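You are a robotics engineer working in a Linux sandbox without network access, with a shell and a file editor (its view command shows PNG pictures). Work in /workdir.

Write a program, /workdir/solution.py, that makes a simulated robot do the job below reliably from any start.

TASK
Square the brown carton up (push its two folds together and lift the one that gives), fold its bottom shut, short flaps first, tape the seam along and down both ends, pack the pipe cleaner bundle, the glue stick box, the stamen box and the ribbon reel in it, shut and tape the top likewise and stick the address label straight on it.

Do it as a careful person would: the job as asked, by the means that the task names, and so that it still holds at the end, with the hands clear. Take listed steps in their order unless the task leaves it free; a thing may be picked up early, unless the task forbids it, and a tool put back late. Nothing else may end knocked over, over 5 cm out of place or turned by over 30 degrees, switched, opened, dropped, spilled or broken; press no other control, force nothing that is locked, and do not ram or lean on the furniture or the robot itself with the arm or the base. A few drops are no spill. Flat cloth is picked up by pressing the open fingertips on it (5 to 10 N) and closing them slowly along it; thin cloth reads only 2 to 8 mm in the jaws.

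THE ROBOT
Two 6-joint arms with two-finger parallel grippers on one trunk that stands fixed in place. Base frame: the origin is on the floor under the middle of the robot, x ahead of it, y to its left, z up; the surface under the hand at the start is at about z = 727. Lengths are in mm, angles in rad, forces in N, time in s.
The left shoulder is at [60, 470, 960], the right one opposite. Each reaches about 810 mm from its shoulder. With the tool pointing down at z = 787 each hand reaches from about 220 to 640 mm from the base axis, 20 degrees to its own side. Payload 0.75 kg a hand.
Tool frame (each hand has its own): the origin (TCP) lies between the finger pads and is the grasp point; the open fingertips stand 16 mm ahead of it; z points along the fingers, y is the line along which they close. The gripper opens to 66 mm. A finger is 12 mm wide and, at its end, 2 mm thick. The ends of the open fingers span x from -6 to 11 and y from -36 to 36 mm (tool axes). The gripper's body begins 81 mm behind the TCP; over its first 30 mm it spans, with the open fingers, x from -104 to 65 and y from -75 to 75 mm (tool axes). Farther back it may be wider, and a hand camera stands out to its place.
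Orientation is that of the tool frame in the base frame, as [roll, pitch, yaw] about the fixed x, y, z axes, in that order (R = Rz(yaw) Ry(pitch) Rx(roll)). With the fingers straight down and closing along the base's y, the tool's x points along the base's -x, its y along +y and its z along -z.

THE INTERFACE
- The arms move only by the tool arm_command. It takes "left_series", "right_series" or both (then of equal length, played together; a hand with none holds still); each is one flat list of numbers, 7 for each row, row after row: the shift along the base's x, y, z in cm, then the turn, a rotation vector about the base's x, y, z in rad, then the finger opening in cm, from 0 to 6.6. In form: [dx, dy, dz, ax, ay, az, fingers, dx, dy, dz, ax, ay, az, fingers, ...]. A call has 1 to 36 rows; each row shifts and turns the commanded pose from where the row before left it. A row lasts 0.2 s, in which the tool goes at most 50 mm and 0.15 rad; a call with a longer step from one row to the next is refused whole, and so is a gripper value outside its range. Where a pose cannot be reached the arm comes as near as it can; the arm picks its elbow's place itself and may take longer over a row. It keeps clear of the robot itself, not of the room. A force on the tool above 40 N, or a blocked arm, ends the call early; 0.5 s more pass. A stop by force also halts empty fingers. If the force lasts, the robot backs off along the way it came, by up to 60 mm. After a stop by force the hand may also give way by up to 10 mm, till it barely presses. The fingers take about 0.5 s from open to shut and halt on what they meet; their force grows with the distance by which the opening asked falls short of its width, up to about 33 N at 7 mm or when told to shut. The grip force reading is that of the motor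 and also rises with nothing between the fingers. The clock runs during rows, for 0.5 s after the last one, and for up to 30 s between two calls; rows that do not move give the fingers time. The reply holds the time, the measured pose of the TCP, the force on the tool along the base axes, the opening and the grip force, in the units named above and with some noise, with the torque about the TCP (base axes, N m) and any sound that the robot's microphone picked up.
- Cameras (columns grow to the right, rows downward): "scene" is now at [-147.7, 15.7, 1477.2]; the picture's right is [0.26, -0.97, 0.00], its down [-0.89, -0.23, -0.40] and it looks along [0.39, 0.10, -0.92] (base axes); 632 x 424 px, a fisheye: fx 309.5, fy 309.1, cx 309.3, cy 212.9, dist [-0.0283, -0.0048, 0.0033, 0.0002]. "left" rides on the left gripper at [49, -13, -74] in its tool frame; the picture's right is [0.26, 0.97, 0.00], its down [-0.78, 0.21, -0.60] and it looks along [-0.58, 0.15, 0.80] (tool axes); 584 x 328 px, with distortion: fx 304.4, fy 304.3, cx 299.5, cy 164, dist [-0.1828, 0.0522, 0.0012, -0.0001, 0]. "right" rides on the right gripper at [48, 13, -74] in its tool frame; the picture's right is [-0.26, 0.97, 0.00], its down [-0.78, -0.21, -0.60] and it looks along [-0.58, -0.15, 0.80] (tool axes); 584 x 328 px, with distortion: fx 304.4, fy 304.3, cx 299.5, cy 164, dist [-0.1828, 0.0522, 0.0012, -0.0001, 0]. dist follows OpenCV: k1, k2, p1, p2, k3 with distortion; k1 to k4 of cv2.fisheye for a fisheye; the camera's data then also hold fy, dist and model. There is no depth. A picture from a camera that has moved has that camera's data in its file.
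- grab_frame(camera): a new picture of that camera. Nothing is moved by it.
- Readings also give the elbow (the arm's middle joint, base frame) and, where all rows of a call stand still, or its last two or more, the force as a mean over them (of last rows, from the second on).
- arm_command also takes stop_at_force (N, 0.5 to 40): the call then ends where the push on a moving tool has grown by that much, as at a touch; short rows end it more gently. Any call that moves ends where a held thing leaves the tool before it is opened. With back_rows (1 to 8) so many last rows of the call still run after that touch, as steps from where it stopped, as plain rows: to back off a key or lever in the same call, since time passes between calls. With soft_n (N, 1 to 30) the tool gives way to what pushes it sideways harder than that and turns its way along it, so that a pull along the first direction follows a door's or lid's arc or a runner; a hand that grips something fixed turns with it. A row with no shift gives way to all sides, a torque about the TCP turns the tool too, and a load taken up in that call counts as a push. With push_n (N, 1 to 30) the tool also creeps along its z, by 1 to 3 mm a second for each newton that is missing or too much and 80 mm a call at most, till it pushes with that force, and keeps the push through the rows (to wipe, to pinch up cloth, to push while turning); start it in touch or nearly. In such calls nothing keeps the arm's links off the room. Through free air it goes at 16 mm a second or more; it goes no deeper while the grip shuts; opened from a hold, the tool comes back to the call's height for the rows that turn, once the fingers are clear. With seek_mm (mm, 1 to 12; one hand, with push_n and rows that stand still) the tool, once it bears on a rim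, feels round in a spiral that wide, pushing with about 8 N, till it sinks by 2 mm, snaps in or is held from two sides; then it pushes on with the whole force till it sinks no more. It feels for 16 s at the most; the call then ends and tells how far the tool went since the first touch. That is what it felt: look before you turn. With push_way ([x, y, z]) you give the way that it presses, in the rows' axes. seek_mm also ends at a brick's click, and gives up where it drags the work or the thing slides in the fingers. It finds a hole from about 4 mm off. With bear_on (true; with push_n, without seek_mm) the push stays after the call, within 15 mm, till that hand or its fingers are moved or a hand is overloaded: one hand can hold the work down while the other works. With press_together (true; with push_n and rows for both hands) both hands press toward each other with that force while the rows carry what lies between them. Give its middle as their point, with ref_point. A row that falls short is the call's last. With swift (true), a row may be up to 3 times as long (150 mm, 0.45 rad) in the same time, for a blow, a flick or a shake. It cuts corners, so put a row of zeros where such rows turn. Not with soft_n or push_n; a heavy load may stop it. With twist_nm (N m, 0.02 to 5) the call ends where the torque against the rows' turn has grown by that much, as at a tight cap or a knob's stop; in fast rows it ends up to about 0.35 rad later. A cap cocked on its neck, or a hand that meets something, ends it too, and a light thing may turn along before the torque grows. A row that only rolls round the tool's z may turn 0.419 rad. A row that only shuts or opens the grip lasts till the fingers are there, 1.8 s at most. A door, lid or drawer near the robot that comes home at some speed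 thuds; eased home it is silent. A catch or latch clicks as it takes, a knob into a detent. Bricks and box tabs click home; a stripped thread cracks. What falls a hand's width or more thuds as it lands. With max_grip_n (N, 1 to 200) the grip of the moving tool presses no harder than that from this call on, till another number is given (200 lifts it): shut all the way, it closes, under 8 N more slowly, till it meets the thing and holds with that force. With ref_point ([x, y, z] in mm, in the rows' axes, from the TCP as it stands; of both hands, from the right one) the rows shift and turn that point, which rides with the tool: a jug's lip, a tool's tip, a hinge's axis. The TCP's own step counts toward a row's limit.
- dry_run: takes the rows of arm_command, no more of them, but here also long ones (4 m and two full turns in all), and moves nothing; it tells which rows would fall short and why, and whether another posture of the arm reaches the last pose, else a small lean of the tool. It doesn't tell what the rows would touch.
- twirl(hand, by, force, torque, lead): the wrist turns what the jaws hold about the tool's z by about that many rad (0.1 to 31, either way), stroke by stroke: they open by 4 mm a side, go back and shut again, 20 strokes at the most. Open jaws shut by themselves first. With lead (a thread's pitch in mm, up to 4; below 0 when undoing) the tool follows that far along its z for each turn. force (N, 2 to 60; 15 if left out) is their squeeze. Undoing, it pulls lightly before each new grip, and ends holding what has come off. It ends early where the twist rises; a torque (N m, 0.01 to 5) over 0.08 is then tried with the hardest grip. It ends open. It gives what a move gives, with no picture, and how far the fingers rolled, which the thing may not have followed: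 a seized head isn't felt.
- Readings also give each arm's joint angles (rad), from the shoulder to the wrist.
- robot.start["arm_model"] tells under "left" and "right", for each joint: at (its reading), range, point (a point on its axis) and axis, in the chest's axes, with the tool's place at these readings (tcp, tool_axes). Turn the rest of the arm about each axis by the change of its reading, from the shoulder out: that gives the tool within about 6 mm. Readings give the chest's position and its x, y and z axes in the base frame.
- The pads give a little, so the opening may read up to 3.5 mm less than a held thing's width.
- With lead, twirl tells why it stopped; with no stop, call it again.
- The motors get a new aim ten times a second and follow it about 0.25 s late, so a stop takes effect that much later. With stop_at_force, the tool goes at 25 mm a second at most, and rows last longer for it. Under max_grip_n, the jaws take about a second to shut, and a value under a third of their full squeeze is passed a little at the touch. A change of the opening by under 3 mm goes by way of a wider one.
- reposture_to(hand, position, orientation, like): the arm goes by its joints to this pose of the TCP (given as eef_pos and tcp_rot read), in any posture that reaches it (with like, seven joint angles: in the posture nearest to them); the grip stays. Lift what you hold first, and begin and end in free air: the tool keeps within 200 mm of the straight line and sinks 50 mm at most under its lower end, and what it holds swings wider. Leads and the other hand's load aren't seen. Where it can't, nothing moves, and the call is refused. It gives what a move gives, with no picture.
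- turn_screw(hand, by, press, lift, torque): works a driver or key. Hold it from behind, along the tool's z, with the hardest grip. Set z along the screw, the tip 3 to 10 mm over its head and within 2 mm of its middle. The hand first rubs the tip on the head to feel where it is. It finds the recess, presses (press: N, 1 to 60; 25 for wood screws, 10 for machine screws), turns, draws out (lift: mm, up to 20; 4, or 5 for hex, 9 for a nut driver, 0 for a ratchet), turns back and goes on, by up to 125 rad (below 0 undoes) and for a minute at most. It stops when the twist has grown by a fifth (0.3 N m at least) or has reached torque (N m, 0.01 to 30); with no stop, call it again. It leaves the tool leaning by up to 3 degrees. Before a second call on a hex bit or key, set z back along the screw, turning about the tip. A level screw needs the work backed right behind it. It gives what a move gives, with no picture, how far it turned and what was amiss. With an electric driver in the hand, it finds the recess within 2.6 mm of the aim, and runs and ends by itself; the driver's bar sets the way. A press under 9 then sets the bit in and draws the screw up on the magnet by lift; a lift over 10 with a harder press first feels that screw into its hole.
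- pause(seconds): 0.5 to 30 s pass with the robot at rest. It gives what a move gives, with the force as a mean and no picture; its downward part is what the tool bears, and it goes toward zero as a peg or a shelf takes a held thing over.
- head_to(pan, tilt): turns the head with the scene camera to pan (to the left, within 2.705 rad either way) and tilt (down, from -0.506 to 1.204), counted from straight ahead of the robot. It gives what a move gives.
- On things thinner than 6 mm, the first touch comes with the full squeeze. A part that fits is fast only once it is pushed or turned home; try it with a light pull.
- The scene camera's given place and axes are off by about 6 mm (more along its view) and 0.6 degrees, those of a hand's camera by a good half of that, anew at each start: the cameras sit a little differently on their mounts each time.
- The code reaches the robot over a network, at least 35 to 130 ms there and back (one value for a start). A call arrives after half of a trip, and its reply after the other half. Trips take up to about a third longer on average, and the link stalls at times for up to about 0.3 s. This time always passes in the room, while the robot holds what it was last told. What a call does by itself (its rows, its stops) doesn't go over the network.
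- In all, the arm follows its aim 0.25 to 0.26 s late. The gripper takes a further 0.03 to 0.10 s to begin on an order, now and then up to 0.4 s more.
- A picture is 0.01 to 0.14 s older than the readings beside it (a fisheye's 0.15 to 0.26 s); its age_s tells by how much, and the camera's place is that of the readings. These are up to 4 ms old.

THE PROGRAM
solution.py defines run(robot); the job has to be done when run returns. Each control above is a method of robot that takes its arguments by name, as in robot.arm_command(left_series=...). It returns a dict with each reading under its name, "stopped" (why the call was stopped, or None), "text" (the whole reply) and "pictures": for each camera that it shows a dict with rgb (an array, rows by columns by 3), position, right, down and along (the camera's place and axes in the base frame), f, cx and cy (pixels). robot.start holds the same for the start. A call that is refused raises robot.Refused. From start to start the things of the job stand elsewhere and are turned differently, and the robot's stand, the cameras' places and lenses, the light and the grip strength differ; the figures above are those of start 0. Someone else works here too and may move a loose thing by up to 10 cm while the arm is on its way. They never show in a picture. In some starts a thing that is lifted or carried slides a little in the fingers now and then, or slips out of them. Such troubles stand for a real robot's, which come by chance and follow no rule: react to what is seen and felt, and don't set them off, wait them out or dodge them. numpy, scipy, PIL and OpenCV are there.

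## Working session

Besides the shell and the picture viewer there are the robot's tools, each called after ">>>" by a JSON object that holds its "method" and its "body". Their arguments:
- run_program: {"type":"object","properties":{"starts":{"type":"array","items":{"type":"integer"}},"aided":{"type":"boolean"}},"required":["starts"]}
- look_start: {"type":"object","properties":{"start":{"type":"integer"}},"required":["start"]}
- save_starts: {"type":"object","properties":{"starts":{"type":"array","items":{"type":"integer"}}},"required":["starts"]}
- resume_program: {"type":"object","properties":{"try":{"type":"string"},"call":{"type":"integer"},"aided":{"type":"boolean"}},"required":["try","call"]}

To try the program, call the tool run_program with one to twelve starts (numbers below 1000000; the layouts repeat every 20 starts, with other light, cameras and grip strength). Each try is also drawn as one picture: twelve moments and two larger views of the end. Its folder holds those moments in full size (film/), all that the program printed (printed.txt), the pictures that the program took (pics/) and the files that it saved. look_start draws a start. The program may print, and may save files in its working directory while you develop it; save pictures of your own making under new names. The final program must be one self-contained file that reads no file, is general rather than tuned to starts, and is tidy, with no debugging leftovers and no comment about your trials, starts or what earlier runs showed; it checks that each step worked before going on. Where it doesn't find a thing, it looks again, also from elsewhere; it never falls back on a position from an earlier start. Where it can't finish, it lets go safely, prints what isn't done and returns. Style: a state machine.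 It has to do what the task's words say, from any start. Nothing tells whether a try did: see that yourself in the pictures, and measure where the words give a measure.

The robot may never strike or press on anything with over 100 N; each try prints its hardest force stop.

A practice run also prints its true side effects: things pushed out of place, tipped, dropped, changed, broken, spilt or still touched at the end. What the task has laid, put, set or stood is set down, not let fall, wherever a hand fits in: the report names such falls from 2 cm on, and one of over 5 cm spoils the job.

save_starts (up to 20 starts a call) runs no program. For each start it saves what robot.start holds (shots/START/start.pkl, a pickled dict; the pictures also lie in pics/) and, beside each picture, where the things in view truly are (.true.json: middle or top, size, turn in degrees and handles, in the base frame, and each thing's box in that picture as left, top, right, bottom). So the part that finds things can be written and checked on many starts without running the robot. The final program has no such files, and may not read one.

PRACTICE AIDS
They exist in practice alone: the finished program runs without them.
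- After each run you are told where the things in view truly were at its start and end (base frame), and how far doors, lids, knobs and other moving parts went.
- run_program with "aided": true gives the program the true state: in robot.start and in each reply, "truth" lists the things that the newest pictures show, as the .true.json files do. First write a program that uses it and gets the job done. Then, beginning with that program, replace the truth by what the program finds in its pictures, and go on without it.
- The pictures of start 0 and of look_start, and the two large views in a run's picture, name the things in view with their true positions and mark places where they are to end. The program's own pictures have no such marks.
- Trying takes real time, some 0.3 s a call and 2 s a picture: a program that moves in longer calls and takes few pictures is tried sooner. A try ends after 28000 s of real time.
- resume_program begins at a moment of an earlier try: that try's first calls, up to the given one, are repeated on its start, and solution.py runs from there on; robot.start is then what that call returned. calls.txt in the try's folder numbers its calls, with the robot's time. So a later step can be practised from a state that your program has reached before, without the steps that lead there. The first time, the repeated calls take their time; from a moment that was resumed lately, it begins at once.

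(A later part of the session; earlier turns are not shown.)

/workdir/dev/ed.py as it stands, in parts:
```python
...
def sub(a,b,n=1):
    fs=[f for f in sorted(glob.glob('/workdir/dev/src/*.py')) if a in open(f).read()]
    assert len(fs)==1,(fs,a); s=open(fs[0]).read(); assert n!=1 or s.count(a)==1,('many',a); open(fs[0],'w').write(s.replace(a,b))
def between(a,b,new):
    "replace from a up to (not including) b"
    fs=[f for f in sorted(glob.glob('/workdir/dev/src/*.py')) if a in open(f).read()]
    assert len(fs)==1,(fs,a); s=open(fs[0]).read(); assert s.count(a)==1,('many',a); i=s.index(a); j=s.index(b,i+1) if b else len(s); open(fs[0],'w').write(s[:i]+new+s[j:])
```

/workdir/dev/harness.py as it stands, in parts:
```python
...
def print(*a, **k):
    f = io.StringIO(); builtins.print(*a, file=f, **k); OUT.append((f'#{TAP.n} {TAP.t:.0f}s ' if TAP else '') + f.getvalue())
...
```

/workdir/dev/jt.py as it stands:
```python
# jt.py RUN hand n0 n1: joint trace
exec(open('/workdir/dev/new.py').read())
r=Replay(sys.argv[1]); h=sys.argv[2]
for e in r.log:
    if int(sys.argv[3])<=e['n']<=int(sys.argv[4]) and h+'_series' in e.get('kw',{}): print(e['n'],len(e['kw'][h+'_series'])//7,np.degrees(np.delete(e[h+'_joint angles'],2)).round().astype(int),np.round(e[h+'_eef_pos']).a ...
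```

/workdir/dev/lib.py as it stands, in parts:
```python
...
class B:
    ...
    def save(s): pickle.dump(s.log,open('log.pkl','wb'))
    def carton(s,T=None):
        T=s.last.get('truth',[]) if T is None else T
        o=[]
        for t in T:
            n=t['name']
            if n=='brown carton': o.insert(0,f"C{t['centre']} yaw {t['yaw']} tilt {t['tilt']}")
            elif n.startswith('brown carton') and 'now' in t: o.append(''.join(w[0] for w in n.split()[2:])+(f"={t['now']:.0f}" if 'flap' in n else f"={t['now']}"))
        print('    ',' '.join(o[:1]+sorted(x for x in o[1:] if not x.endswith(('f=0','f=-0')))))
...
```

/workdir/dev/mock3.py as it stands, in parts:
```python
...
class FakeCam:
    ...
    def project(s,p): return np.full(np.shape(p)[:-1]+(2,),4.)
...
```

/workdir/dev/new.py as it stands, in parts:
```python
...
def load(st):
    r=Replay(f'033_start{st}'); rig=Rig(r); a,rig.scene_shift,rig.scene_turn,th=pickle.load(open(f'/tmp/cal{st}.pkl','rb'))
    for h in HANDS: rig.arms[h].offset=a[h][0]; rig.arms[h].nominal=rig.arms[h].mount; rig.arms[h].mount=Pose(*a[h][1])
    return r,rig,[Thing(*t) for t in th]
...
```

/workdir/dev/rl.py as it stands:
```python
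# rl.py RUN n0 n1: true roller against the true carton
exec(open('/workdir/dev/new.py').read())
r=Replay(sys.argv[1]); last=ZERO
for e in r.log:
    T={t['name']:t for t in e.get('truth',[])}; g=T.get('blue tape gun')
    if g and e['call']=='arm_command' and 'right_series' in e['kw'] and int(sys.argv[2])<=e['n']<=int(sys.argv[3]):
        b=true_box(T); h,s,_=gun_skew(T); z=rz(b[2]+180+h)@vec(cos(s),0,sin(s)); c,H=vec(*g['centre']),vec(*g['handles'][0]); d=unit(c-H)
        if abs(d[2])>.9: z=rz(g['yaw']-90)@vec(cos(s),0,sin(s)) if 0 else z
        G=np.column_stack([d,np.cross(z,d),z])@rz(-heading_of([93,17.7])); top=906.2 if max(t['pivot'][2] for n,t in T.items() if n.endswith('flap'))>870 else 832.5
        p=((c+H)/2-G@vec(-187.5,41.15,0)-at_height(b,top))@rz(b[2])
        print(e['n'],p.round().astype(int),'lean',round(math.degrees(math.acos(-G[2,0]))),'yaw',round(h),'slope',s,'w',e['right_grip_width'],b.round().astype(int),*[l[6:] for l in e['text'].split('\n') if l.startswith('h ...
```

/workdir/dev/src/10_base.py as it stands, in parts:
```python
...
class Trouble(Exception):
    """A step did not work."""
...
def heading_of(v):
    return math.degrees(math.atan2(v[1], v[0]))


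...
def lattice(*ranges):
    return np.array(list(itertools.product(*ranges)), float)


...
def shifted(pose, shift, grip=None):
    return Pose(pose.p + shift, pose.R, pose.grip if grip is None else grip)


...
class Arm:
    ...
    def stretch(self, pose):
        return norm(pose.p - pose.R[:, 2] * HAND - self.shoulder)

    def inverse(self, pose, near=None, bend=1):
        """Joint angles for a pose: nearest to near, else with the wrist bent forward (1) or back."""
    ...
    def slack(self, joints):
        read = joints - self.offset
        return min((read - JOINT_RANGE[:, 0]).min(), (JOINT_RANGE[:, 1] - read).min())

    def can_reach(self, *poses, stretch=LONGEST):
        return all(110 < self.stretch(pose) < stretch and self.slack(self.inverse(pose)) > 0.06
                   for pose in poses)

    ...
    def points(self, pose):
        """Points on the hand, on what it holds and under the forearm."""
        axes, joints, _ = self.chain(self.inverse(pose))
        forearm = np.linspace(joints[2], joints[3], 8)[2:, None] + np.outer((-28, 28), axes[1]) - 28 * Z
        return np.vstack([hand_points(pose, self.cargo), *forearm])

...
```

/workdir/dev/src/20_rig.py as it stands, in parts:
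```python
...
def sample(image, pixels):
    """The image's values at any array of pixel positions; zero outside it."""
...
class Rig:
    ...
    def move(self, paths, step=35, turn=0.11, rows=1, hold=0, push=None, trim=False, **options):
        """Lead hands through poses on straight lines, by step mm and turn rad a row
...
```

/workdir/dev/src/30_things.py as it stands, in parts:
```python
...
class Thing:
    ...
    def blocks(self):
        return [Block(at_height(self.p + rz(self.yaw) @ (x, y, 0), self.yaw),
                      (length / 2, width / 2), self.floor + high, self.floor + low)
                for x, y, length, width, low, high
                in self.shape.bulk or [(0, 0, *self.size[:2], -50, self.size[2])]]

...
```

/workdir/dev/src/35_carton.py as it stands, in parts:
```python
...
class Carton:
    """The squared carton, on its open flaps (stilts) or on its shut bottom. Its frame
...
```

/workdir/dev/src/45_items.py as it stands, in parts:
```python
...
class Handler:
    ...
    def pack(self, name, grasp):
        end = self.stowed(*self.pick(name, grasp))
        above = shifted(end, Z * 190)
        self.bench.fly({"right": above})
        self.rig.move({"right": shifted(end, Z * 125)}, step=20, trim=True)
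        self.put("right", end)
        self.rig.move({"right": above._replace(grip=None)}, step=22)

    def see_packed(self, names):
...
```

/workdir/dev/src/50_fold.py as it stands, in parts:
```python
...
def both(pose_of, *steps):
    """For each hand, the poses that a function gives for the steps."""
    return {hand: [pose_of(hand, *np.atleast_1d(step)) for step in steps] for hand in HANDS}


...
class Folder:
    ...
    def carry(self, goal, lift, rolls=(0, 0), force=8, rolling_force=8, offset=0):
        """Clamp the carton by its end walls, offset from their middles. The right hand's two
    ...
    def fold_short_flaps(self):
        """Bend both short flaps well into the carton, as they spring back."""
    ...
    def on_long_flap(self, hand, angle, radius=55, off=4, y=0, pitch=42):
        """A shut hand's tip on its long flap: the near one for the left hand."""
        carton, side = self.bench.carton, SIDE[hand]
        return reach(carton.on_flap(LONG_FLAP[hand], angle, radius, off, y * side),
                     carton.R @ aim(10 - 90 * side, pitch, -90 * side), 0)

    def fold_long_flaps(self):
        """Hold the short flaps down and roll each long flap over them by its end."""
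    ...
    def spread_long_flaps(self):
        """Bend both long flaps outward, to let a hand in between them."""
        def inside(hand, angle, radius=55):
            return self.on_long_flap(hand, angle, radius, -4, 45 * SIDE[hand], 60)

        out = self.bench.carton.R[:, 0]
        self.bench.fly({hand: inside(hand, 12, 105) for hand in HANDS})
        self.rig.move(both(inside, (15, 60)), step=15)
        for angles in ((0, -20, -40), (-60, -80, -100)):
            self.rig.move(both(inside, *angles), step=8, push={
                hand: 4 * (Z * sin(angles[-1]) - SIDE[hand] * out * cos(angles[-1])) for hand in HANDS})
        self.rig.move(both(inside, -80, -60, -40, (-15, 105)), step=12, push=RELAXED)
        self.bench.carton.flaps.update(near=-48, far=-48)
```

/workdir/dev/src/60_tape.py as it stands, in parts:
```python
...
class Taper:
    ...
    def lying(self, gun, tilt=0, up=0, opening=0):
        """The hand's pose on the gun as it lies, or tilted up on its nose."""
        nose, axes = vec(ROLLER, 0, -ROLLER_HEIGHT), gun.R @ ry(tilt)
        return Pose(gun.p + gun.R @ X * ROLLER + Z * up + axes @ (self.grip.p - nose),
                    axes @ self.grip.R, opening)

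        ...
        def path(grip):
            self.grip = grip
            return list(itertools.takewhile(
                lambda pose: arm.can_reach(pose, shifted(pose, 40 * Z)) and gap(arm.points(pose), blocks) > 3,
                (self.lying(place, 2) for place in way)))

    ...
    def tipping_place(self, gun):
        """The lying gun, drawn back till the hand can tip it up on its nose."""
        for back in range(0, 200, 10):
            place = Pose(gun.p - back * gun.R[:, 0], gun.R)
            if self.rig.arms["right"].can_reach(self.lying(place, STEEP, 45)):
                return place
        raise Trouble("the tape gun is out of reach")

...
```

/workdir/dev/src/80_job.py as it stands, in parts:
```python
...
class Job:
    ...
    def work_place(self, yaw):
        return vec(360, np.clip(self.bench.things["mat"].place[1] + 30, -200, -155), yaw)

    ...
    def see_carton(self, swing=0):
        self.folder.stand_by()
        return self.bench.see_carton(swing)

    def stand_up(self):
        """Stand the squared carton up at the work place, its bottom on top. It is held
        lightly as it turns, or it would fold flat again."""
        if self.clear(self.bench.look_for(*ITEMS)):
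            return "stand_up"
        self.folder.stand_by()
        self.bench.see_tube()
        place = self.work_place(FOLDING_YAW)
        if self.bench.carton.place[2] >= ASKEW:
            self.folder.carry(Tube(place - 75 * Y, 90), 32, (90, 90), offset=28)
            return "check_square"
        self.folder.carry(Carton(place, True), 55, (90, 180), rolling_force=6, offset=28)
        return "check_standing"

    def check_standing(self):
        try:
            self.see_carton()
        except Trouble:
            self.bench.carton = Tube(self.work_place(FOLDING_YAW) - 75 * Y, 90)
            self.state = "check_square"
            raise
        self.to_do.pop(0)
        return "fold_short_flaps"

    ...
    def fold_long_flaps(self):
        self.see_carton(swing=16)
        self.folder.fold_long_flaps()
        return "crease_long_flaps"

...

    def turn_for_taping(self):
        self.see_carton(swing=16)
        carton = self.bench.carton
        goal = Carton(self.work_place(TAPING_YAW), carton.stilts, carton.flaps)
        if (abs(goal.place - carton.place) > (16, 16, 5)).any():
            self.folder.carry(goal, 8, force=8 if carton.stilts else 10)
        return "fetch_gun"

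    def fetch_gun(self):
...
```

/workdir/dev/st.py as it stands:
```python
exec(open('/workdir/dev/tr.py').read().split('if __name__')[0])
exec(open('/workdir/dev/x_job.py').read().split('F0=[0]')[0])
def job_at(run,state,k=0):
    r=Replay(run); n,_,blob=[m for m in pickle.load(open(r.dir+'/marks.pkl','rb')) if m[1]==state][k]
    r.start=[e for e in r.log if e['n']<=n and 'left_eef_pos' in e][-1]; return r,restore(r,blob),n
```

```bash
cd /workdir/dev; cat ed.py; cat > /tmp/e.py <<'E'
exec(open('/workdir/dev/ed.py').read())
sub('''        """Bend both long flaps outward, to let a hand in between them."""
        def inside(hand, angle, radius=55):
            return self.on_long_flap(hand, angle, radius, -4, 45 * SIDE[hand], 60)

        out = self.bench.carton.R[:, 0]
        self.bench.fly({hand: inside(hand, 12, 105) for hand in HANDS})
        self.rig.move(both(inside, (15, 60)), step=15)
        for angles in ((0, -20, -40), (-60, -80, -100)):
            self.rig.move(both(inside, *angles), step=8, push={
                hand: 4 * (Z * sin(angles[-1]) - SIDE[hand] * out * cos(angles[-1])) for hand in HANDS})
        self.rig.move(both(inside, -80, -60, -40, (-15, 105)), step=12, push=RELAXED)
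''','''        """Bend both long flaps outward, to let a hand in between them. One hand keeps
        the carton from sliding while the other one pushes."""
        rig, out = self.rig, self.bench.carton.R[:, 0]

        def inside(hand, angle, radius=55, off=-4):
            return self.on_long_flap(hand, angle, radius, off, 45 * SIDE[hand], 60)

        def bend(hand, other):
            for angles in ((0, -20, -40), (-60, -80, -100)):
                ahead = -4 * SIDE[hand] * out * cos(angles[-1])
                rig.move({hand: [inside(hand, angle) for angle in angles], other: rig.arms[other].goal}, step=8,
                         push={hand: ahead + 4 * Z * sin(angles[-1]), other: rig.arms[other].push * Z - ahead})

        self.bench.fly({hand: inside(hand, 12, 105) for hand in HANDS})
        rig.move({"left": inside("left", 15, 60), "right": inside("right", 0, 12, -18)}, step=15)
        rig.move({"right": inside("right", 0, 12)}, step=8)
        bend("left", "right")
        rig.move({"right": [inside("right", 0, 12, -18), inside("right", 15, 60)]}, step=15)
        bend("right", "left")
        rig.move(both(inside, -80, -60, -40, (-15, 105)), step=12, push=RELAXED)
''')
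sub('''        above = shifted(end, Z * 190)
        self.bench.fly({"right": above})
        self.rig.move({"right": shifted(end, Z * 125)}, step=20, trim=True)
        self.put("right", end)
        self.rig.move({"right": above._replace(grip=None)}, step=22)
''','''        inset = shifted(end, -13 * np.sign(SLOTS[name].y) * self.bench.carton.R[:, 1])
        self.bench.fly({"right": shifted(inset, Z * 190)})
        self.rig.move({"right": shifted(inset, Z * 125)}, step=20, trim=True)
        self.rig.move({"right": shifted(inset, Z * 30)}, step=14)
        self.put("right", end)
        self.rig.move({"right": shifted(self.rig.arms["right"].goal, Z * 190)}, step=22)
''')
E
python3 /tmp/e.py; cat > /tmp/q.py <<'E'
exec(open('/workdir/dev/st.py').read())
r,job,n=job_at('054_start11','fetch_gun')
t=job.taper; gun=job.bench.things['tape gun']; arm=job.rig.arms['right']
print(gun.place, t.home.place)
pose=t.lying(gun,opening=44); print(pose.p, arm.stretch(pose), np.degrees(arm.inverse(pose)).round(), gap(arm.points(pose), job.bench.blocks(gun.name)))
for back in range(-60,200,20):
    p=t.lying(Pose(gun.p-back*gun.R[:,0],gun.R),STEEP,45)
    try: print(back,round(arm.stretch(p)),np.degrees(arm.inverse(p)).round(), round(arm.slack(arm.inverse(p)),2))
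    except Exception as e: print(back,e)
print(np.degrees(arm.offset))
E
python3 /tmp/q.py; ./pr 054_start11 150 | grep -A3 -B3 -m2 'out of reach'
```

```text
import glob
def sub(a,b,n=1):
    fs=[f for f in sorted(glob.glob('/workdir/dev/src/*.py')) if a in open(f).read()]
    assert len(fs)==1,(fs,a); s=open(fs[0]).read(); assert n!=1 or s.count(a)==1,('many',a); open(fs[0],'w').write(s.replace(a,b))
def between(a,b,new):
    "replace from a up to (not including) b"
    fs=[f for f in sorted(glob.glob('/workdir/dev/src/*.py')) if a in open(f).read()]
    assert len(fs)==1,(fs,a); s=open(fs[0]).read(); assert s.count(a)==1,('many',a); i=s.index(a); j=s.index(b,i+1) if b else len(s); open(fs[0],'w').write(s[:i]+new+s[j:])
[ 612.8 -476.2   10.1] [ 612.8 -476.2   10.1]
[ 424. -477.  747.] 243.10945671279438 [ -7.  29. 144. 160.  35.   4.] 69.18559537872738
-60 the right arm does not reach [ 616. -443.  959.]
-40 the right arm does not reach [ 596. -446.  959.]
-20 the right arm does not reach [ 576. -450.  959.]
0 603 [  3.  55.  23.  -3. 124. 172.] -0.04
20 584 [  3.  45.  42.  -3. 115. 172.] -0.05
40 565 [  2.  39.  54.  -3. 110. 172.] -0.05
60 546 [  2.  34.  63.  -3. 106. 172.] -0.05
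80 528 [  2.  29.  70.  -3. 103. 172.] -0.04
100 509 [  2.  25.  77.  -3. 101. 171.] -0.04
120 491 [  1.  21.  83.  -4.  98. 171.] -0.04
140 472 [  1.  18.  89.  -4.  96. 171.] -0.03
160 454 [  0.  14.  94.  -4.  95. 171.] -0.03
180 436 [ -0.  11.  99.  -4.  93. 170.] -0.02
[ 1.5  0.3 -0.3 -4.4 -0.7 -5.8]
#184 456s == turn_for_taping -> fetch_gun bbf=48 fbf=48 lbf=87 lw=90 rbf=87 rw=90
#187 466s   spot tape gun True 1 [ 2.6 -1.3  0.1] 0.99
#191 475s == fetch_gun -> None bbf=48 fbf=48 lbf=87 lw=90 rbf=87
#191 475s fetch_gun: the tape gun is out of reach
#200 496s   spot tape gun True 1 [ 2.1 -1.   0.1] 1.0
#204 506s == fetch_gun -> None bbf=48 fbf=48 rbf=87 rw=90
#204 506s fetch_gun: the tape gun is out of reach
#213 526s   spot tape gun True 1 [ 1.9 -1.6 -0. ] 0.99
#217 535s == fetch_gun -> None bbf=48 fbf=48 rbf=87 rw=90
#217 535s fetch_gun: the tape gun is out of reach
```

```bash
cd /workdir/dev; sed -n 1,200p mock3.py | cut -c1-220
```

```text
# kinematic mock with perfect perception: reach, joint jumps, clearances
exec(open('/workdir/dev/new.py').read())
import traceback
MATY={0:(353,-280),1:(453,-330),2:(353,-280),7:(403,-330),8:(453,-180),9:(353,-280),14:(403,-330),16:(453,-180)}
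GUNX={0:531,1:618,2:529,4:578,5:529,7:598,8:609,9:509,13:617,14:604,12:669,16:609}
def world(i):
    s,T=shot(i); W={n:true_place(T,n) for n in ('flat carton','label')+ITEMN}
    if i in MATY: W['mat']=vec(*MATY[i],0)
    elif 'hamper tray' in T: W['mat']=true_place(T,'mat')
    else: m=find('mat',[Camera(s['pictures']['scene'])],(400,-230),(130,220),(0,0)).place; W['mat']=vec(round((m[0]-3)/50)*50+3,round((m[1]+30)/50)*50-30,0)
    W['tape gun']=vec(GUNX.get(i,W['mat'][0]+160),W['mat'][1]-352,10); return s,W
class Mock:
    class Refused(Exception): pass
    def __init__(s,i):
        s.start,s.W=world(i); s.st=dict(s.start,text='heard: rip',stopped=None,pictures={}); s.rig=Rig(s); s.c={h:a.command for h,a in s.rig.arms.items()}; s.warn={}; s.calls=0; s.pics=0
    def low(s,k,v,lim):
        if v<lim: k=[f.name+str(f.lineno) for f in traceback.extract_stack() if 'src/' in f.filename and 'rig' not in f.filename and f.name not in('fly','<genexpr>','roll')][-1]+':'+k; s.warn[k]=min(s.warn.get(k,1e9),rou
    def arm_command(s,**k):
        R={h:np.reshape(k.get(h+'_series',[]),(-1,7)) for h in HANDS}; n=max(map(len,R.values())); s.calls+=1
        for j in range(n):
            P={}
            for h,a in s.rig.arms.items():
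                if len(R[h]):
                    r=R[h][j]; s.c[h]=Pose(s.c[h].p+r[:3]*10,rotmat(r[3:6])@s.c[h].R); q=a.inverse(s.c[h],a.readings); q=q-a.lead(q,0*q,ZERO)
                    s.low(h[0]+'jump',-abs(q-a.readings).max(),-.6); a.readings=q; s.st[h+'_grip_width']=r[6]*10 or 45*s.job.rig.arms[h].loaded; s.low(h[0]+'j5',abs(np.degrees(q[4])),0)
                P[h]=hand_points(a.pose()._replace(grip=s.st[h+'_grip_width']),s.job.rig.arms[h].cargo)
                if len(R[h]) and norm(s.job.rig.arms[h].push)<7:
                    B=s.job.bench; fixed=B.blocks('carton',*B.things)
                    for n,bl in [('plat',fixed[:1]),('leaf',fixed[1:])]+[(n,t.blocks()) for n,t in B.things.items() if n not in('mat','flat carton') and not(n in ITEMS and norm(t.p-a.pose().p)<60) and not(n=='tape gun' a
                        s.low(h[0]+'-'+n[:4],gap(P[h],bl),2)
                        if os.environ.get('DBG') and gap(P[h],bl)<0: print(s.job.state,n,P[h][gaps(P[h],bl).argmin()],a.pose().p,s.job.rig.arms[h].goal.p)
            s.low('hands',np.linalg.norm(P['left'][:,None]-P['right'],axis=2).min(),0 if s.job.state=='check_gun' else 25)
        for h,a in s.job.rig.arms.items(): s.st[h+'_joint angles']=np.insert(a.inverse(a.goal,s.rig.arms[h].readings),2,0)
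        s.st['t']+=.6+.2*max(map(len,R.values()))
        return dict(s.st)
    def pause(s,**k): return dict(s.st)
    head_to=pause
class FakeCam:
    def colour(s,n): return np.ones((9,9),np.float32)
    def project(s,p): return np.full(np.shape(p)[:-1]+(2,),4.)
def _pic(rig,name): rig.robot.pics+=1; return FakeCam()
Rig.picture=_pic
def _spot(b,name,cams,search=None): p=b.rig.robot.W[name]; b.things[name]=Thing(name,p,b.floor_at(p) if name in ITEMS else TABLE); return True
Bench.spot=_spot; Bench.see_carton=lambda b,*a,**k:b.rig.picture('scene'); calibrate=lambda *a:{1:999}
Bench.see_tube=Bench.see_carton; Bench.see_flat=lambda b,c:b.things["flat carton"].place
def _w(rig,h):
    w=rig.reply[h+'_grip_width']; st=rig.robot.job.state
    return w or (30 if sys._getframe(1).f_code.co_name=='pick' or st in('make_room','pack') else 21.8 if 'gun' in st or 'tape' in st else 0 if 'label' in st else 2.5)
Rig.width=_w
_d=Folder.drag
def _drag(f,place,side,shift): _d(f,place,side,shift); m=f.rig.robot; m.W['flat carton']=dragged(place,side,shift); m.log.append(f"drag{side}{shift[:2].astype(int)}>{m.W['flat carton'].astype(int)}")
Folder.drag=_drag
_s=Handler.shift
def _shift(h,name,*a): r=_s(h,name,*a); m=h.rig.robot; m.W[name]=h.bench.things[name].place; m.log.append(f'{name[:4]}>{m.W[name].astype(int) if r else None}'); return r
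Handler.shift=_shift
if os.path.exists('/workdir/dev/mock_more.py'): exec(open('/workdir/dev/mock_more.py').read())
def one(i):
    m=Mock(i); m.log=[]; m.job=job=Job(m); t0=time.time()
    try:
        for _ in range(90):
            if job.state: job.state=getattr(job,job.state)()
    except Trouble as e:
        import traceback; m.log.append(f'FAIL {job.state}: {e} '+'<'.join(f'{f.name}:{f.lineno}' for f in traceback.extract_tb(e.__traceback__)[:0:-1]))
    return ' '.join([f"{i}: t={m.st['t']:.0f} calls={m.calls} pics={m.pics} cpu={time.time()-t0:.0f}",*m.log,*(f'{k}={v}' for k,v in m.warn.items())])
if __name__=='__main__':
    import multiprocessing as mp
    for o in mp.Pool(2).imap(one,list(map(int,sys.argv[1:])) or range(20)): o=' '.join(o.split()); print(o if len(o)<620 else o[:200]+' ... '+o[-400:])
```

```bash
cd /workdir/dev; cat > /tmp/q.py <<'E'
exec(open('/workdir/dev/st.py').read())
seen=set()
for d in sorted(glob.glob('/workdir/runs/0[345]*'),reverse=True):
    b=os.path.basename(d); i=int(re.search(r'start(\d+)',b)[1])
    if i in seen: continue
    try: r,job,n=job_at(b,'make_room'); t=job.taper; gun=t.home; gun.p
    except Exception as e: continue
    seen.add(i); arm=job.rig.arms['right']; t.grip=GUN_GRIP
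    for back in range(0,200,10):
        p=t.lying(Pose(gun.p-back*gun.R[:,0],gun.R),STEEP,45)
        if arm.stretch(p)<LONGEST: break
    print(i,gun.place,'mat',job.bench.things['mat'].place[:2].round(),np.degrees(arm.inverse(t.lying(gun))).round(),back,np.degrees(arm.inverse(p)).round())
E
python3 -c "import re;exec(open('/tmp/q.py').read())" | sort -n; cat mock_more.py | cut -c1-200
```

```text
0 [ 532.3 -645.     6.1] mat [ 353. -279.] [-50.  29. 144. 117.  39.   9.] 0 [-16.  34.  63.  -9. 105. 157.]
1 [ 617.1 -676.7   12.7] mat [ 452. -328.] [-46.  35. 121.  92.  35.  37.] 50 [-19.  46.  40. -13. 113. 145.]
2 [ 526.7 -628.3    9. ] mat [ 351. -279.] [-50.  29. 145. 114.  39.   8.] 0 [-14.  31.  67.  -9. 103. 157.]
3 [ 589.7 -570.4   11.3] mat [ 453. -231.] [-32.  30. 141. 128.  36.  11.] 0 [ -7.  45.  43.  -8. 114. 160.]
4 [ 581.6 -483.2   11.7] mat [ 455. -128.] [-13.  28. 149. 154.  40.   1.] 0 [  3.  41.  50.  -4. 112. 170.]
5 [ 527.  -642.7    7.7] mat [ 403. -282.] [-52.  29. 144. 113.  39.  10.] 0 [-16.  32.  65.  -9. 104. 156.]
6 [ 521.4 -681.2   10.9] mat [ 348. -327.] [-60.  31. 135.  93.  39.  21.] 0 [-20.  33.  64. -12. 103. 148.]
7 [ 591.2 -677.7   11.1] mat [ 395. -329.] [-48.  33. 126.  96.  35.  31.] 20 [-18.  47.  39. -12. 114. 148.]
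8 [ 605.4 -535.    10.3] mat [ 450. -181.] [-22.  29. 142. 142.  35.   8.] 10 [ -3.  46.  41.  -6. 116. 165.]
10 [ 581.2 -633.8    7.6] mat [ 406. -278.] [-41.  30. 138. 119.  35.  16.] 0 [-13.  47.  40.  -9. 115. 157.]
11 [ 612.8 -476.2   10.1] mat [ 455. -132.] [ -7.  29. 144. 160.  35.   4.] 20 [  3.  45.  42.  -3. 115. 172.]
13 [ 616.9 -639.5    8. ] mat [ 454. -281.] [-38.  32. 131. 116.  32.  23.] 40 [-14.  46.  41.  -9. 115. 155.]
14 [ 604.2 -670.1   12.1] mat [ 402. -327.] [-46.  34. 125.  96.  35.  32.] 30 [-18.  47.  38. -12. 114. 147.]
15 [ 572.5 -588.4    8.6] mat [ 403. -226.] [-35.  29. 144. 130.  37.   8.] 0 [ -9.  41.  51.  -7. 111. 161.]
19 [ 579.1 -538.1   10.7] mat [ 405. -175.] [-26.  29. 147. 140.  38.   4.] 0 [ -3.  40.  51.  -6. 111. 165.]
def _st(b): b.carton.flaps=dict.fromkeys(WALLS,90); return True
Bench.see_taped=_st
def _sr(t): t.rig.move({"right": [t.rolling(-150, 35, 0), t.rolling(-25, 28, 0),t.rolling(-150, 35, 0)]})
Taper.see_roller=_sr
def _sp(h,names): h.bench.fly({"right": h.bench.view_from("right", at_height(h.bench.carton.top, MAT), 330)}); return names
Handler.see_packed=_sp; Labeller.see_label=lambda l:0
def _spot2(b,name,cams,search=None): return False if search and search.needed==.7 else _spot(b,name,cams,search)
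Bench.spot=_spot2
if os.environ.get('PERT'):
    K=int(os.environ['PERT']); _world=world; RNG=[0]
    def world(i):
        s,W=_world(i); RNG[0]=g=np.random.default_rng(100*K+i); d=g.choice((-1,1),3)*(9,6,0)
        return s,{n:p+d for n,p in W.items()}
    def _after(name,size):
        f=getattr(Folder,name)
        def g(self,*a,**k):
            f(self,*a,**k); d=RNG[0].choice((-1,1),3)*size
            if name=='drag': self.rig.robot.W['flat carton']=self.bench.things['flat carton'].place=self.bench.things['flat carton'].place+d
            else: self.bench.carton.place=self.bench.carton.place+d
        setattr(Folder,name,g)
    _after('carry',vec(11,11,3)); _after('drag',vec(4,4,3))
    _sq=Job.square
    def _square(j): r=_sq(j); j.bench.carton.place=j.bench.carton.place+RNG[0].choice((-1,1),3)*(8,12,3); return r
    Job.square=_square
```

```bash
cd /workdir/dev; cat > /tmp/e.py <<'E'
exec(open('/workdir/dev/ed.py').read())
sub('''        """The lying gun, drawn back till the hand can tip it up on its nose."""
        for back in range(0, 200, 10):
            place = Pose(gun.p - back * gun.R[:, 0], gun.R)
            if self.rig.arms["right"].can_reach(self.lying(place, STEEP, 45)):
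''','''        """The lying gun, turned and drawn back till the hand can tip it up on its nose."""
        arm = self.rig.arms["right"]
        axes = rz(max(gun.yaw, heading_of(gun.p - arm.shoulder) + 24))
        for back in range(0, 200, 10):
            place = Pose(gun.p - back * axes[:, 0], axes)
            if arm.can_reach(self.lying(place, STEEP, 45)):
''')
sub('''    def turn_for_taping(self):
        self.see_carton(swing=16)
        carton = self.bench.carton
        goal = Carton(self.work_place(TAPING_YAW), carton.stilts, carton.flaps)
        if (abs(goal.place - carton.place) > (16, 16, 5)).any():
            self.folder.carry(goal, 8, force=8 if carton.stilts else 10)
        return "fetch_gun"
''','''    def turn_for_taping(self):
        self.place_carton(TAPING_YAW, (16, 16, 5))
        return "fetch_gun"
''')
sub('''    def stand_up(self):
''','''    def place_carton(self, yaw=FOLDING_YAW, play=(30, 30, 12)):
        """Look at the carton, and set it on the work place if it is too far off."""
        self.see_carton(swing=16)
        carton = self.bench.carton
        goal = Carton(self.work_place(yaw), carton.stilts, carton.flaps)
        if (abs(goal.place - carton.place) > play).any():
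            self.folder.carry(goal, 8, force=8 if carton.stilts else 10)
            self.see_carton(swing=8)

    def stand_up(self):
''')
sub('''        self.see_carton()
        self.folder.fold_short_flaps()
''','''        self.place_carton()
        self.folder.fold_short_flaps()
''')
sub('''        self.see_carton(swing=16)
        self.folder.fold_long_flaps()
''','''        self.place_carton()
        self.folder.fold_long_flaps()
''')
sub('''        self.see_carton()
        carton, place = self.bench.carton, self.work_place(FOLDING_YAW)
        if abs(carton.place[2]) >= ASKEW:
            self.folder.carry(Carton(place, True, carton.flaps), 8)
            return "turn_over"
        self.folder.carry(Carton(place, False), 55, (180, 0))
''','''        self.place_carton(play=(30, 30, ASKEW - FOLDING_YAW))
        if self.bench.carton.place[2] >= ASKEW:
            raise Trouble("the carton stands askew")
        self.folder.carry(Carton(self.work_place(FOLDING_YAW), False), 55, (180, 0))
''')
sub('''        self.see_carton(swing=16)
        if max(self.bench.carton.flaps[name]''','''        self.place_carton()
        if max(self.bench.carton.flaps[name]''')
E
python3 /tmp/e.py; ./pr 054_start8 170 | grep -E '^#(2(1[0-9]|2[0-9]|3[0-9]|4[0-2])) ' | cut -c1-150 | tail -32
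```

```text
#210 553s   TEXT ['heard: rip'] 
#211 556s   TEXT ['heard: rip'] 
#211 556s   roller [ 3.1 52.6 11.4] true [ 6.  51.9 11.8] miss [ 1.4  2.6 -1.1] F [-3. -3.  1.] box [2.1 3.8 0.6]
#212 560s   TEXT ['heard: rip, rip, rip'] 
#212 560s   roller [ 2.7 95.5 11.4] true [ 4.8 95.5 11.1] miss [ 1.   1.5 -1.1] F [-3. -3.  0.] box [2.1 3.8 0.6]
#213 562s   roller [  0.5 102.   12.2] true [  3.8 101.4  12.5] miss [-1.3 -0.  -0.3] F [-4. -3. -5.] box [2.1 3.8 0.6]
#214 564s   roller [  2.4 125.5  13.9] true [  6.7 125.3  13.8] miss [-1.2 -1.7  1.4] F [-3. -4. -5.] box [2.1 3.8 0.6]
#215 566s   roller [  2.2 125.8  -7.8] true [  6.5 126.   -8.3] miss [-1.9 -2.4  2.2] F [-2. -5. -4.] box [2.1 3.8 0.6]
#216 567s   roller [  1.6 122.1 -10.9] true [  5.9 122.3 -13. ] miss [-3.   0.9 -0.9] F [ 5. 10. -5.] box [2.1 3.8 0.6]
#217 568s   TEXT ['heard: rip'] 
#217 568s   roller [  2.2 120.8 -11.2] true [  5.1 122.3 -13.6] miss [-3.4 -0.5 -1.2] F [ 1.  7. -6.] box [2.1 3.8 0.6]
#218 570s   roller [  3.1 117.8 -10.7] true [  5.  123.4 -16.9] miss [-3.1 -3.5 -0.7] F [-0.  5. -5.] box [3.1 3.8 0.6]
#219 571s   roller [  3.4 117.2 -10. ] true [  5.9 122.7 -15.9] miss [-2.7 -4.   0. ] F [-1.  4. -6.] box [3.1 3.8 0.6]
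#220 572s   roller [  3.4 116.2  -9.8] true [  7.7 122.  -15.5] miss [-2.4 -5.1  0.2] F [ 0.  6. -6.] box [3.1 3.8 0.6]
#221 573s   TEXT ['heard: rip'] 
#221 573s   roller [  2.7 115.5 -20.4] true [  7.1 122.6 -28.1] miss [-2.8 -5.7  3.9] F [ 0.  6. -1.] box [3.1 3.8 0.6]
#222 574s   TEXT ['heard: rip'] 
#222 574s   roller [  2.9 114.7 -32.8] true [  5.9 123.2 -42.5] miss [-2.8 -6.6  5.9] F [-1.  7. -2.] box [3.1 3.8 0.6]
#223 576s   roller [  2.7 115.  -47.4] true [  5.2 122.5 -57.5] miss [-3.1 -6.3  5.6] F [ 0.  6. -1.] box [3.1 3.8 0.6]
#224 579s   TEXT ['heard: snap'] 
#224 579s   roller [  4.  113.5 -49. ] true [  8.6 127.2 -55.3] miss [-2.  -7.7  4. ] F [ 4.  9. -2.] box [3.1 3.8 0.6]
#225 581s   roller [  4.5 132.4 -51.4] true [  8.5 145.2 -57.8] miss [-0.9 -0.8  1.6] F [-4. -4. -5.] box [3.1 3.8 0.6]
#226 583s   roller [  9.1 169.   58. ] true [ 13.7 181.4  58.6] miss [ 4.8  4.  -2. ] F [ 1.  2. -7.] box [3.1 3.8 0.6]
#228 588s   roller [   0.9 -195.5   78.9] true [  10.5 -185.3   81. ] miss [ 0.9 -5.5 -1.1] F [-3.  3. -8.] box [2.1 9.8 0.6]
#228 588s == tape -> return_gun bbf=90 fbf=90 lbf=90 lw=90 rbf=90 rw=90
#234 607s == return_gun -> check_gun bbf=90 fbf=90 lbf=90 lw=90 rbf=90 rw=90
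#236 610s   spot tape gun True 1 [-4.1  0.2  0.1] 0.99
#236 610s == check_gun -> check_tape bbf=90 fbf=90 lbf=90 lw=90 rbf=90 rw=90
#240 620s   fit [ 355.  -156.    45.2] err [-3.6 -2.8  0.7] 0.28 [90, 90, 90, 90]
#242 626s == check_tape -> None bbf=90 fbf=90 lbf=90 lw=90 rbf=90 rw=90
#242 626s check_tape: the tape does not cover the seam
```

```bash
cd /workdir/dev; (PERT=1 bash mk > /tmp/mk1.txt 2>&1 &) ; python3 jt.py 054_start8 right 290 306; python3 rl.py 054_start8 296 304 | cut -c1-170
```

```text
290 3 [ 98  32  78 -69  84  46] [ 178   38 1008] 21.9 [-3  2 -5] 
291 3 [ 97  32  78 -69  84  46] [ 182   38 1011] 21.9 [-5  7 -5] 
292 3 [ 97  32  78 -69  84  46] [ 182   37 1011] 21.9 [-3  1 -4] 
293 3 [ 97  32  78 -69  84  46] [ 183   37 1011] 21.9 [-2  3 -5] 
294 3 [ 97  33  78 -69  84  47] [ 183   36 1000] 22.1 [-3  4 -2] 
295 3 [ 97  34  79 -70  83  49] [183  37 984] 22.1 [-3  2 -1] 
296 3 [ 97  35  80 -70  82  51] [184  37 970] 22.1 [-4  3 -2] 
297 14 [ 89  14  96 -61  64  58] [ 224   -7 1019] 22.3 [-5 10 -2] 
298 6 [ 90  15  94 -60  64  58] [ 213    2 1018] 22.3 [ 1 -4 -4] 
299 8 [ 79   0  86 -35  58  42] [ 244  -24 1152] 22.3 [ 1  2 -6] 
301 12 [  8   0  81  32  58 -38] [ 524 -311 1180] 22.3 [-5  0 -8] 
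302 36 [ -3  45  41  -4 114 169] [ 543 -513  959] 21.9 [-1  0 -2] 
303 23 [-18  15 137  76  12  84] [ 414 -544  795] 0.0 [0 0 0] stopped in row 23 (right hand): the held thing lef
304 4 [-18  15 137  78  12  82] [ 416 -543  795] 21.9 [ 2 -1 -2] 
305 5 [-18   0 134  34  23 127] [ 420 -540  879] 21.9 [ 0  0 -3] 
306 4 [-18   0 134  34  23 127] [ 421 -540  880] 21.9 [ 1  0 -2] 
296 [  6 122 -58] lean 58 yaw -1 slope 0 w 22.1 [ 358 -160   45]  rip
297 [  8 125 -57] lean 34 yaw 0 slope 0 w 22.3 [ 358 -160   45]  snap
298 [  6 145 -61] lean 31 yaw 0 slope 0 w 22.3 [ 358 -160   45]
299 [  8 184  55] lean 6 yaw 0 slope 0 w 22.3 [ 358 -160   45]
301 [   2 -184   82] lean 3 yaw 2 slope -1 w 22.3 [ 359 -155   45]
302 [ -66 -347 -121] lean 20 yaw 20 slope 22 w 21.9 [ 359 -155   45]
303 [-121 -468 -152] lean 90 yaw -20 slope 90 w 0.0 [ 359 -155   45]
304 [-121 -468 -152] lean 90 yaw -20 slope 90 w 21.9 [ 359 -155   45]
```

```bash
cd /workdir/dev; cat > ct.py <<'E'
# ct.py [RUNGLOB]: evaluate see_taped's measures on logged pictures
exec(open('/workdir/dev/st.py').read())
ims=[]
for d in sorted(sum((glob.glob('/workdir/runs/'+a) for a in sys.argv[1:]),[])):
    b=os.path.basename(d)
    if not os.path.exists(d+'/marks.pkl'): continue
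    marks=pickle.load(open(d+'/marks.pkl','rb'))
    for k,m in enumerate([m for m in marks if m[1]=='check_tape']):
        r,job,n=job_at(b,'check_tape',k)
        ns=[e['n'] for e in r.log if n<e['n']<n+12 and e['call']=='grab_frame'][:2]
        cams=[r.pic(job.rig,i) for i in ns]
        if len(cams)<2 or cams[1].fisheye: continue
        c=job.bench.carton; shut=Carton(c.place,c.stilts,dict.fromkeys(WALLS,90)).fit(cams[0],28,10,0)
        def cov(camera,points):
            red=[sample(camera.tint,camera.project(shut.top+(points+X*x)@shut.R.T))[:,0] for x in (-7,7,-47,47)]
            return np.minimum(*red[:2])-np.maximum(*red[2:])
        tail=lattice((0,),(HALF_LENGTH+CARD/2,),range(-38,-7,5))
        v=[cov(cams[0],lattice((0,),range(-95,96,10),(CARD/2,))),cov(cams[0],tail),cov(cams[1],tail*(1,-1,1))]
        ok=min(np.mean(x>.03) for x in v)>.85
        print(b,ns,c.stilts,ok,[(round(np.mean(x>.03),2),round(float(np.median(x)),3)) for x in v])
        if not ok or os.environ.get('ALL'):
            for cam,pt,h in ((cams[0],shut.middle,90),(cams[1],shut.at(0,-107,-25),120)):
                u,w=cam.project(pt); ims.append(cv2.resize(cv2.getRectSubPix(cam.rgb.astype(np.uint8),(2*h,2*h),(float(u),float(w))),(300,300),interpolation=cv2.INTER_CUBIC))
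if ims:
    ims=ims[:16]+[ims[0]*0]*(-min(16,len(ims))%4); Image.fromarray(np.vstack([np.hstack(ims[i:i+4]) for i in range(0,len(ims),4)])).save('/tmp/a.png')
E
sed -i '2a from PIL import Image' ct.py; python3 ct.py '05[24]_*' | sed 's/np.float64//g'
```

```text
052_start13 [199, 201] True True [((1.0), 0.119), ((1.0), 0.185), ((1.0), 0.209)]
052_start13 [446, 448] False True [((1.0), 0.13), ((1.0), 0.192), ((1.0), 0.194)]
052_start19 [185, 187] True True [((1.0), 0.166), ((1.0), 0.199), ((1.0), 0.21)]
052_start19 [454, 456] False True [((1.0), 0.168), ((1.0), 0.19), ((1.0), 0.201)]
052_start4 [251, 253] True True [((1.0), 0.174), ((1.0), 0.185), ((1.0), 0.202)]
052_start5 [195, 197] True True [((1.0), 0.086), ((1.0), 0.164), ((1.0), 0.199)]
052_start5 [429, 431] False True [((1.0), 0.103), ((1.0), 0.191), ((1.0), 0.199)]
054_start10 [333, 335] True True [((1.0), 0.112), ((1.0), 0.181), ((1.0), 0.197)]
054_start14 [292, 294] True False [((1.0), 0.161), ((1.0), 0.203), ((0.43), 0.003)]
054_start14 [374, 376] True True [((1.0), 0.162), ((1.0), 0.2), ((1.0), 0.199)]
054_start14 [598, 600] False False [((1.0), 0.165), ((1.0), 0.199), ((0.43), 0.001)]
054_start15 [189, 191] True True [((1.0), 0.168), ((1.0), 0.173), ((1.0), 0.209)]
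054_start4 [232, 234] True True [((1.0), 0.173), ((1.0), 0.179), ((1.0), 0.205)]
054_start4 [522, 524] False True [((1.0), 0.176), ((1.0), 0.196), ((1.0), 0.201)]
054_start8 [240, 242] True False [((1.0), 0.095), ((1.0), 0.174), ((0.71), 0.19)]
054_start8 [314, 316] True True [((1.0), 0.094), ((1.0), 0.173), ((1.0), 0.19)]
```

View /tmp/a.png

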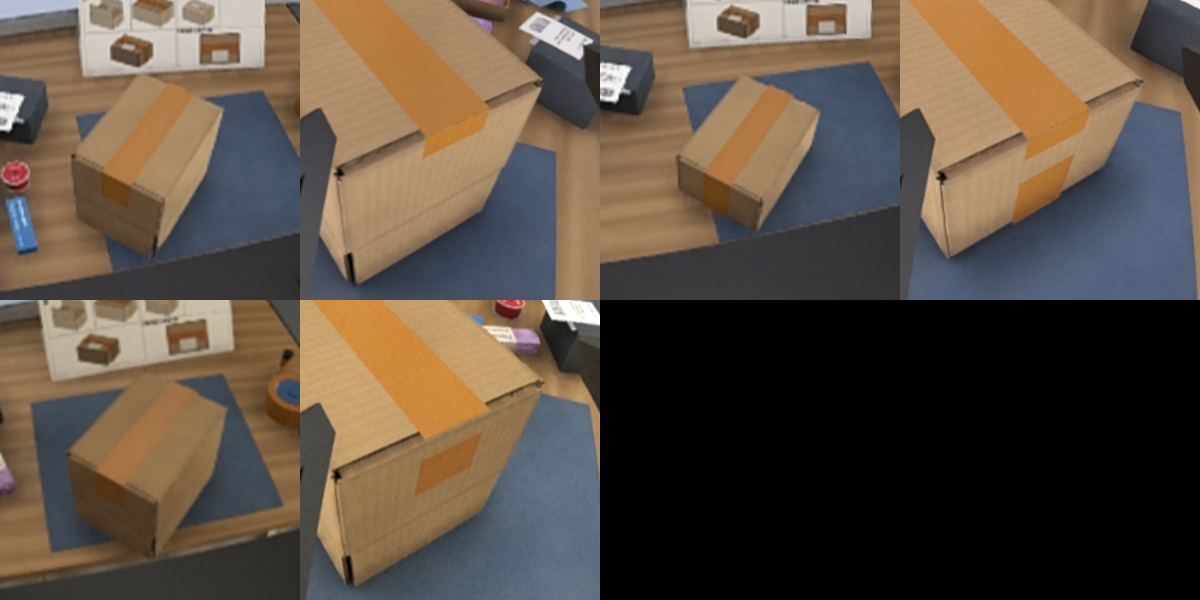

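```bash
sleep 150; cat /tmp/mk1.txt; pgrep -f mock3 | wc -l
```

```text
3
```

```bash
while pgrep -f mock3.py >/dev/null; do sleep 5; done; cat /tmp/mk1.txt
```

```text
0: t=1049 ..... bend272:l-plat=-11.1 pick68:r-plat=1.4 withdraw264:r-leaf=-9.0
1: t=1017 ... bend272:l-plat=-3.8
2: t=1081 ..... pick77:l-plat=-18.7 bend272:l-plat=-12.1 carry188:r-leaf=-7.1
3: t=1004 ... bend272:l-plat=1.3
4: t=1110 ....... carry185:r-tape=-3.8 carry187:r-tape=-3.9 carry188:r-tape=-2.5 carry176:r-tape=-0.6
5: t=1104 ......... bend272:l-plat=-16.3 pick68:r-pipe=-0.2 pick68:r-plat=0.6 pick69:r-plat=0.6
6: t=1025 ..... bend272:l-plat=-3.8 shift114:l-labe=0.1
7: t=1016 .... bend272:l-plat=-11.1 pick68:r-stam=1.1
8: t=1056 .... bend272:l-plat=-12.4
9: t=1112 .......... bend272:l-plat=-2.8
10: t=1168 .............. bend272:l-plat=-3.8
11: t=1071 ..... bend272:l-plat=-14.2
12: t=1017 .... bend272:l-plat=-11.1
13: t=1022 .... square136:l-pipe=0.6 square140:l-pipe=-2.1 square141:l-pipe=1.3 peel293:l-leaf=0.9
14: t=983 .. bend272:l-plat=1.3 peel293:l-leaf=0.8 peel294:l-leaf=0.8
15: t=1015 .... carry188:r-tape=0.4 bend272:l-plat=-11.9
16: t=1042 ...... bend272:l-plat=-9.1
17: t=1037 .... bend272:l-plat=-11.1
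18: t=1001 .... bend272:l-plat=-2.8
19: t=1009 .... carry187:r-tape=0.4 carry188:r-tape=-2.3 carry176:r-tape=1.7 bend272:l-plat=-14.2
```

```bash
cd /workdir/dev; DBG=1 PERT=1 bash mk 12 | grep plat | sed -n '1p;5p;9p;12p'; DBG=1 PERT=1 bash mk 2 | grep -v spread | grep plat | sed -n '1p;3p;5p'
```

```text
12: t=1017 .... bend272:l-plat=-11.1
make_room plat [162.3  41.4 737.6] [221.3  29.4 761.6] [250.9  30.  763. ]
make_room plat [171.3  43.8 735.3] [230.3  31.5 758.9] [250.9  30.  763. ]
2: t=1081 ..... pick77:l-plat=-18.7 bend272:l-plat=-12.1 carry188:r-leaf=-7.1
```

```bash
cd /workdir/dev; DBG=1 PERT=1 python3 -u mock3.py 12 | grep '^spread' | sed -n '1p;3p;5p;9p;12p'
```

```text
spread_flaps plat [ 178.7 -109.8  829.4] [ 202.2 -130.7  819.4] [ 216.1 -136.1  839. ]
spread_flaps plat [ 174.9 -120.   820.2] [ 193.9 -132.2  819. ] [ 216.1 -136.1  839. ]
spread_flaps plat [ 166.7 -121.2  819.9] [ 185.5 -133.6  818.7] [ 216.1 -136.1  839. ]
spread_flaps plat [ 176.9 -110.1  829.3] [ 200.4 -131.   819.3] [ 216.1 -136.1  839. ]
```

```bash
cd /workdir/dev; cat > /tmp/e.py <<'E'
exec(open('/workdir/dev/ed.py').read())
between('''        def bend(hand, other):''','''        rig.move(both(inside, -80''','''        def bend(hand):
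            for angles in ((0, -20, -40), (-60, -80, -100)):
                rig.move({hand: [inside(hand, angle) for angle in angles]}, step=8,
                         push={hand: 4 * (Z * sin(angles[-1]) - SIDE[hand] * out * cos(angles[-1]))})

        self.bench.fly({hand: inside(hand, 12, 105) for hand in HANDS})
        rig.move({"left": inside("left", 15, 60), "right": inside("right", 0, 12, -18)}, step=15)
        rig.move({"right": inside("right", 0, 12, -6)}, step=6, push={"right": 2 * out})
        bend("left")
        rig.move({"right": [inside("right", 0, 12, -18), inside("right", 15, 60)]}, step=15, push={"right": ZERO})
        bend("right")
''')
E
python3 /tmp/e.py; ./bld fails=5 tmax=1700 roll=1
```

```text
(no output)
```

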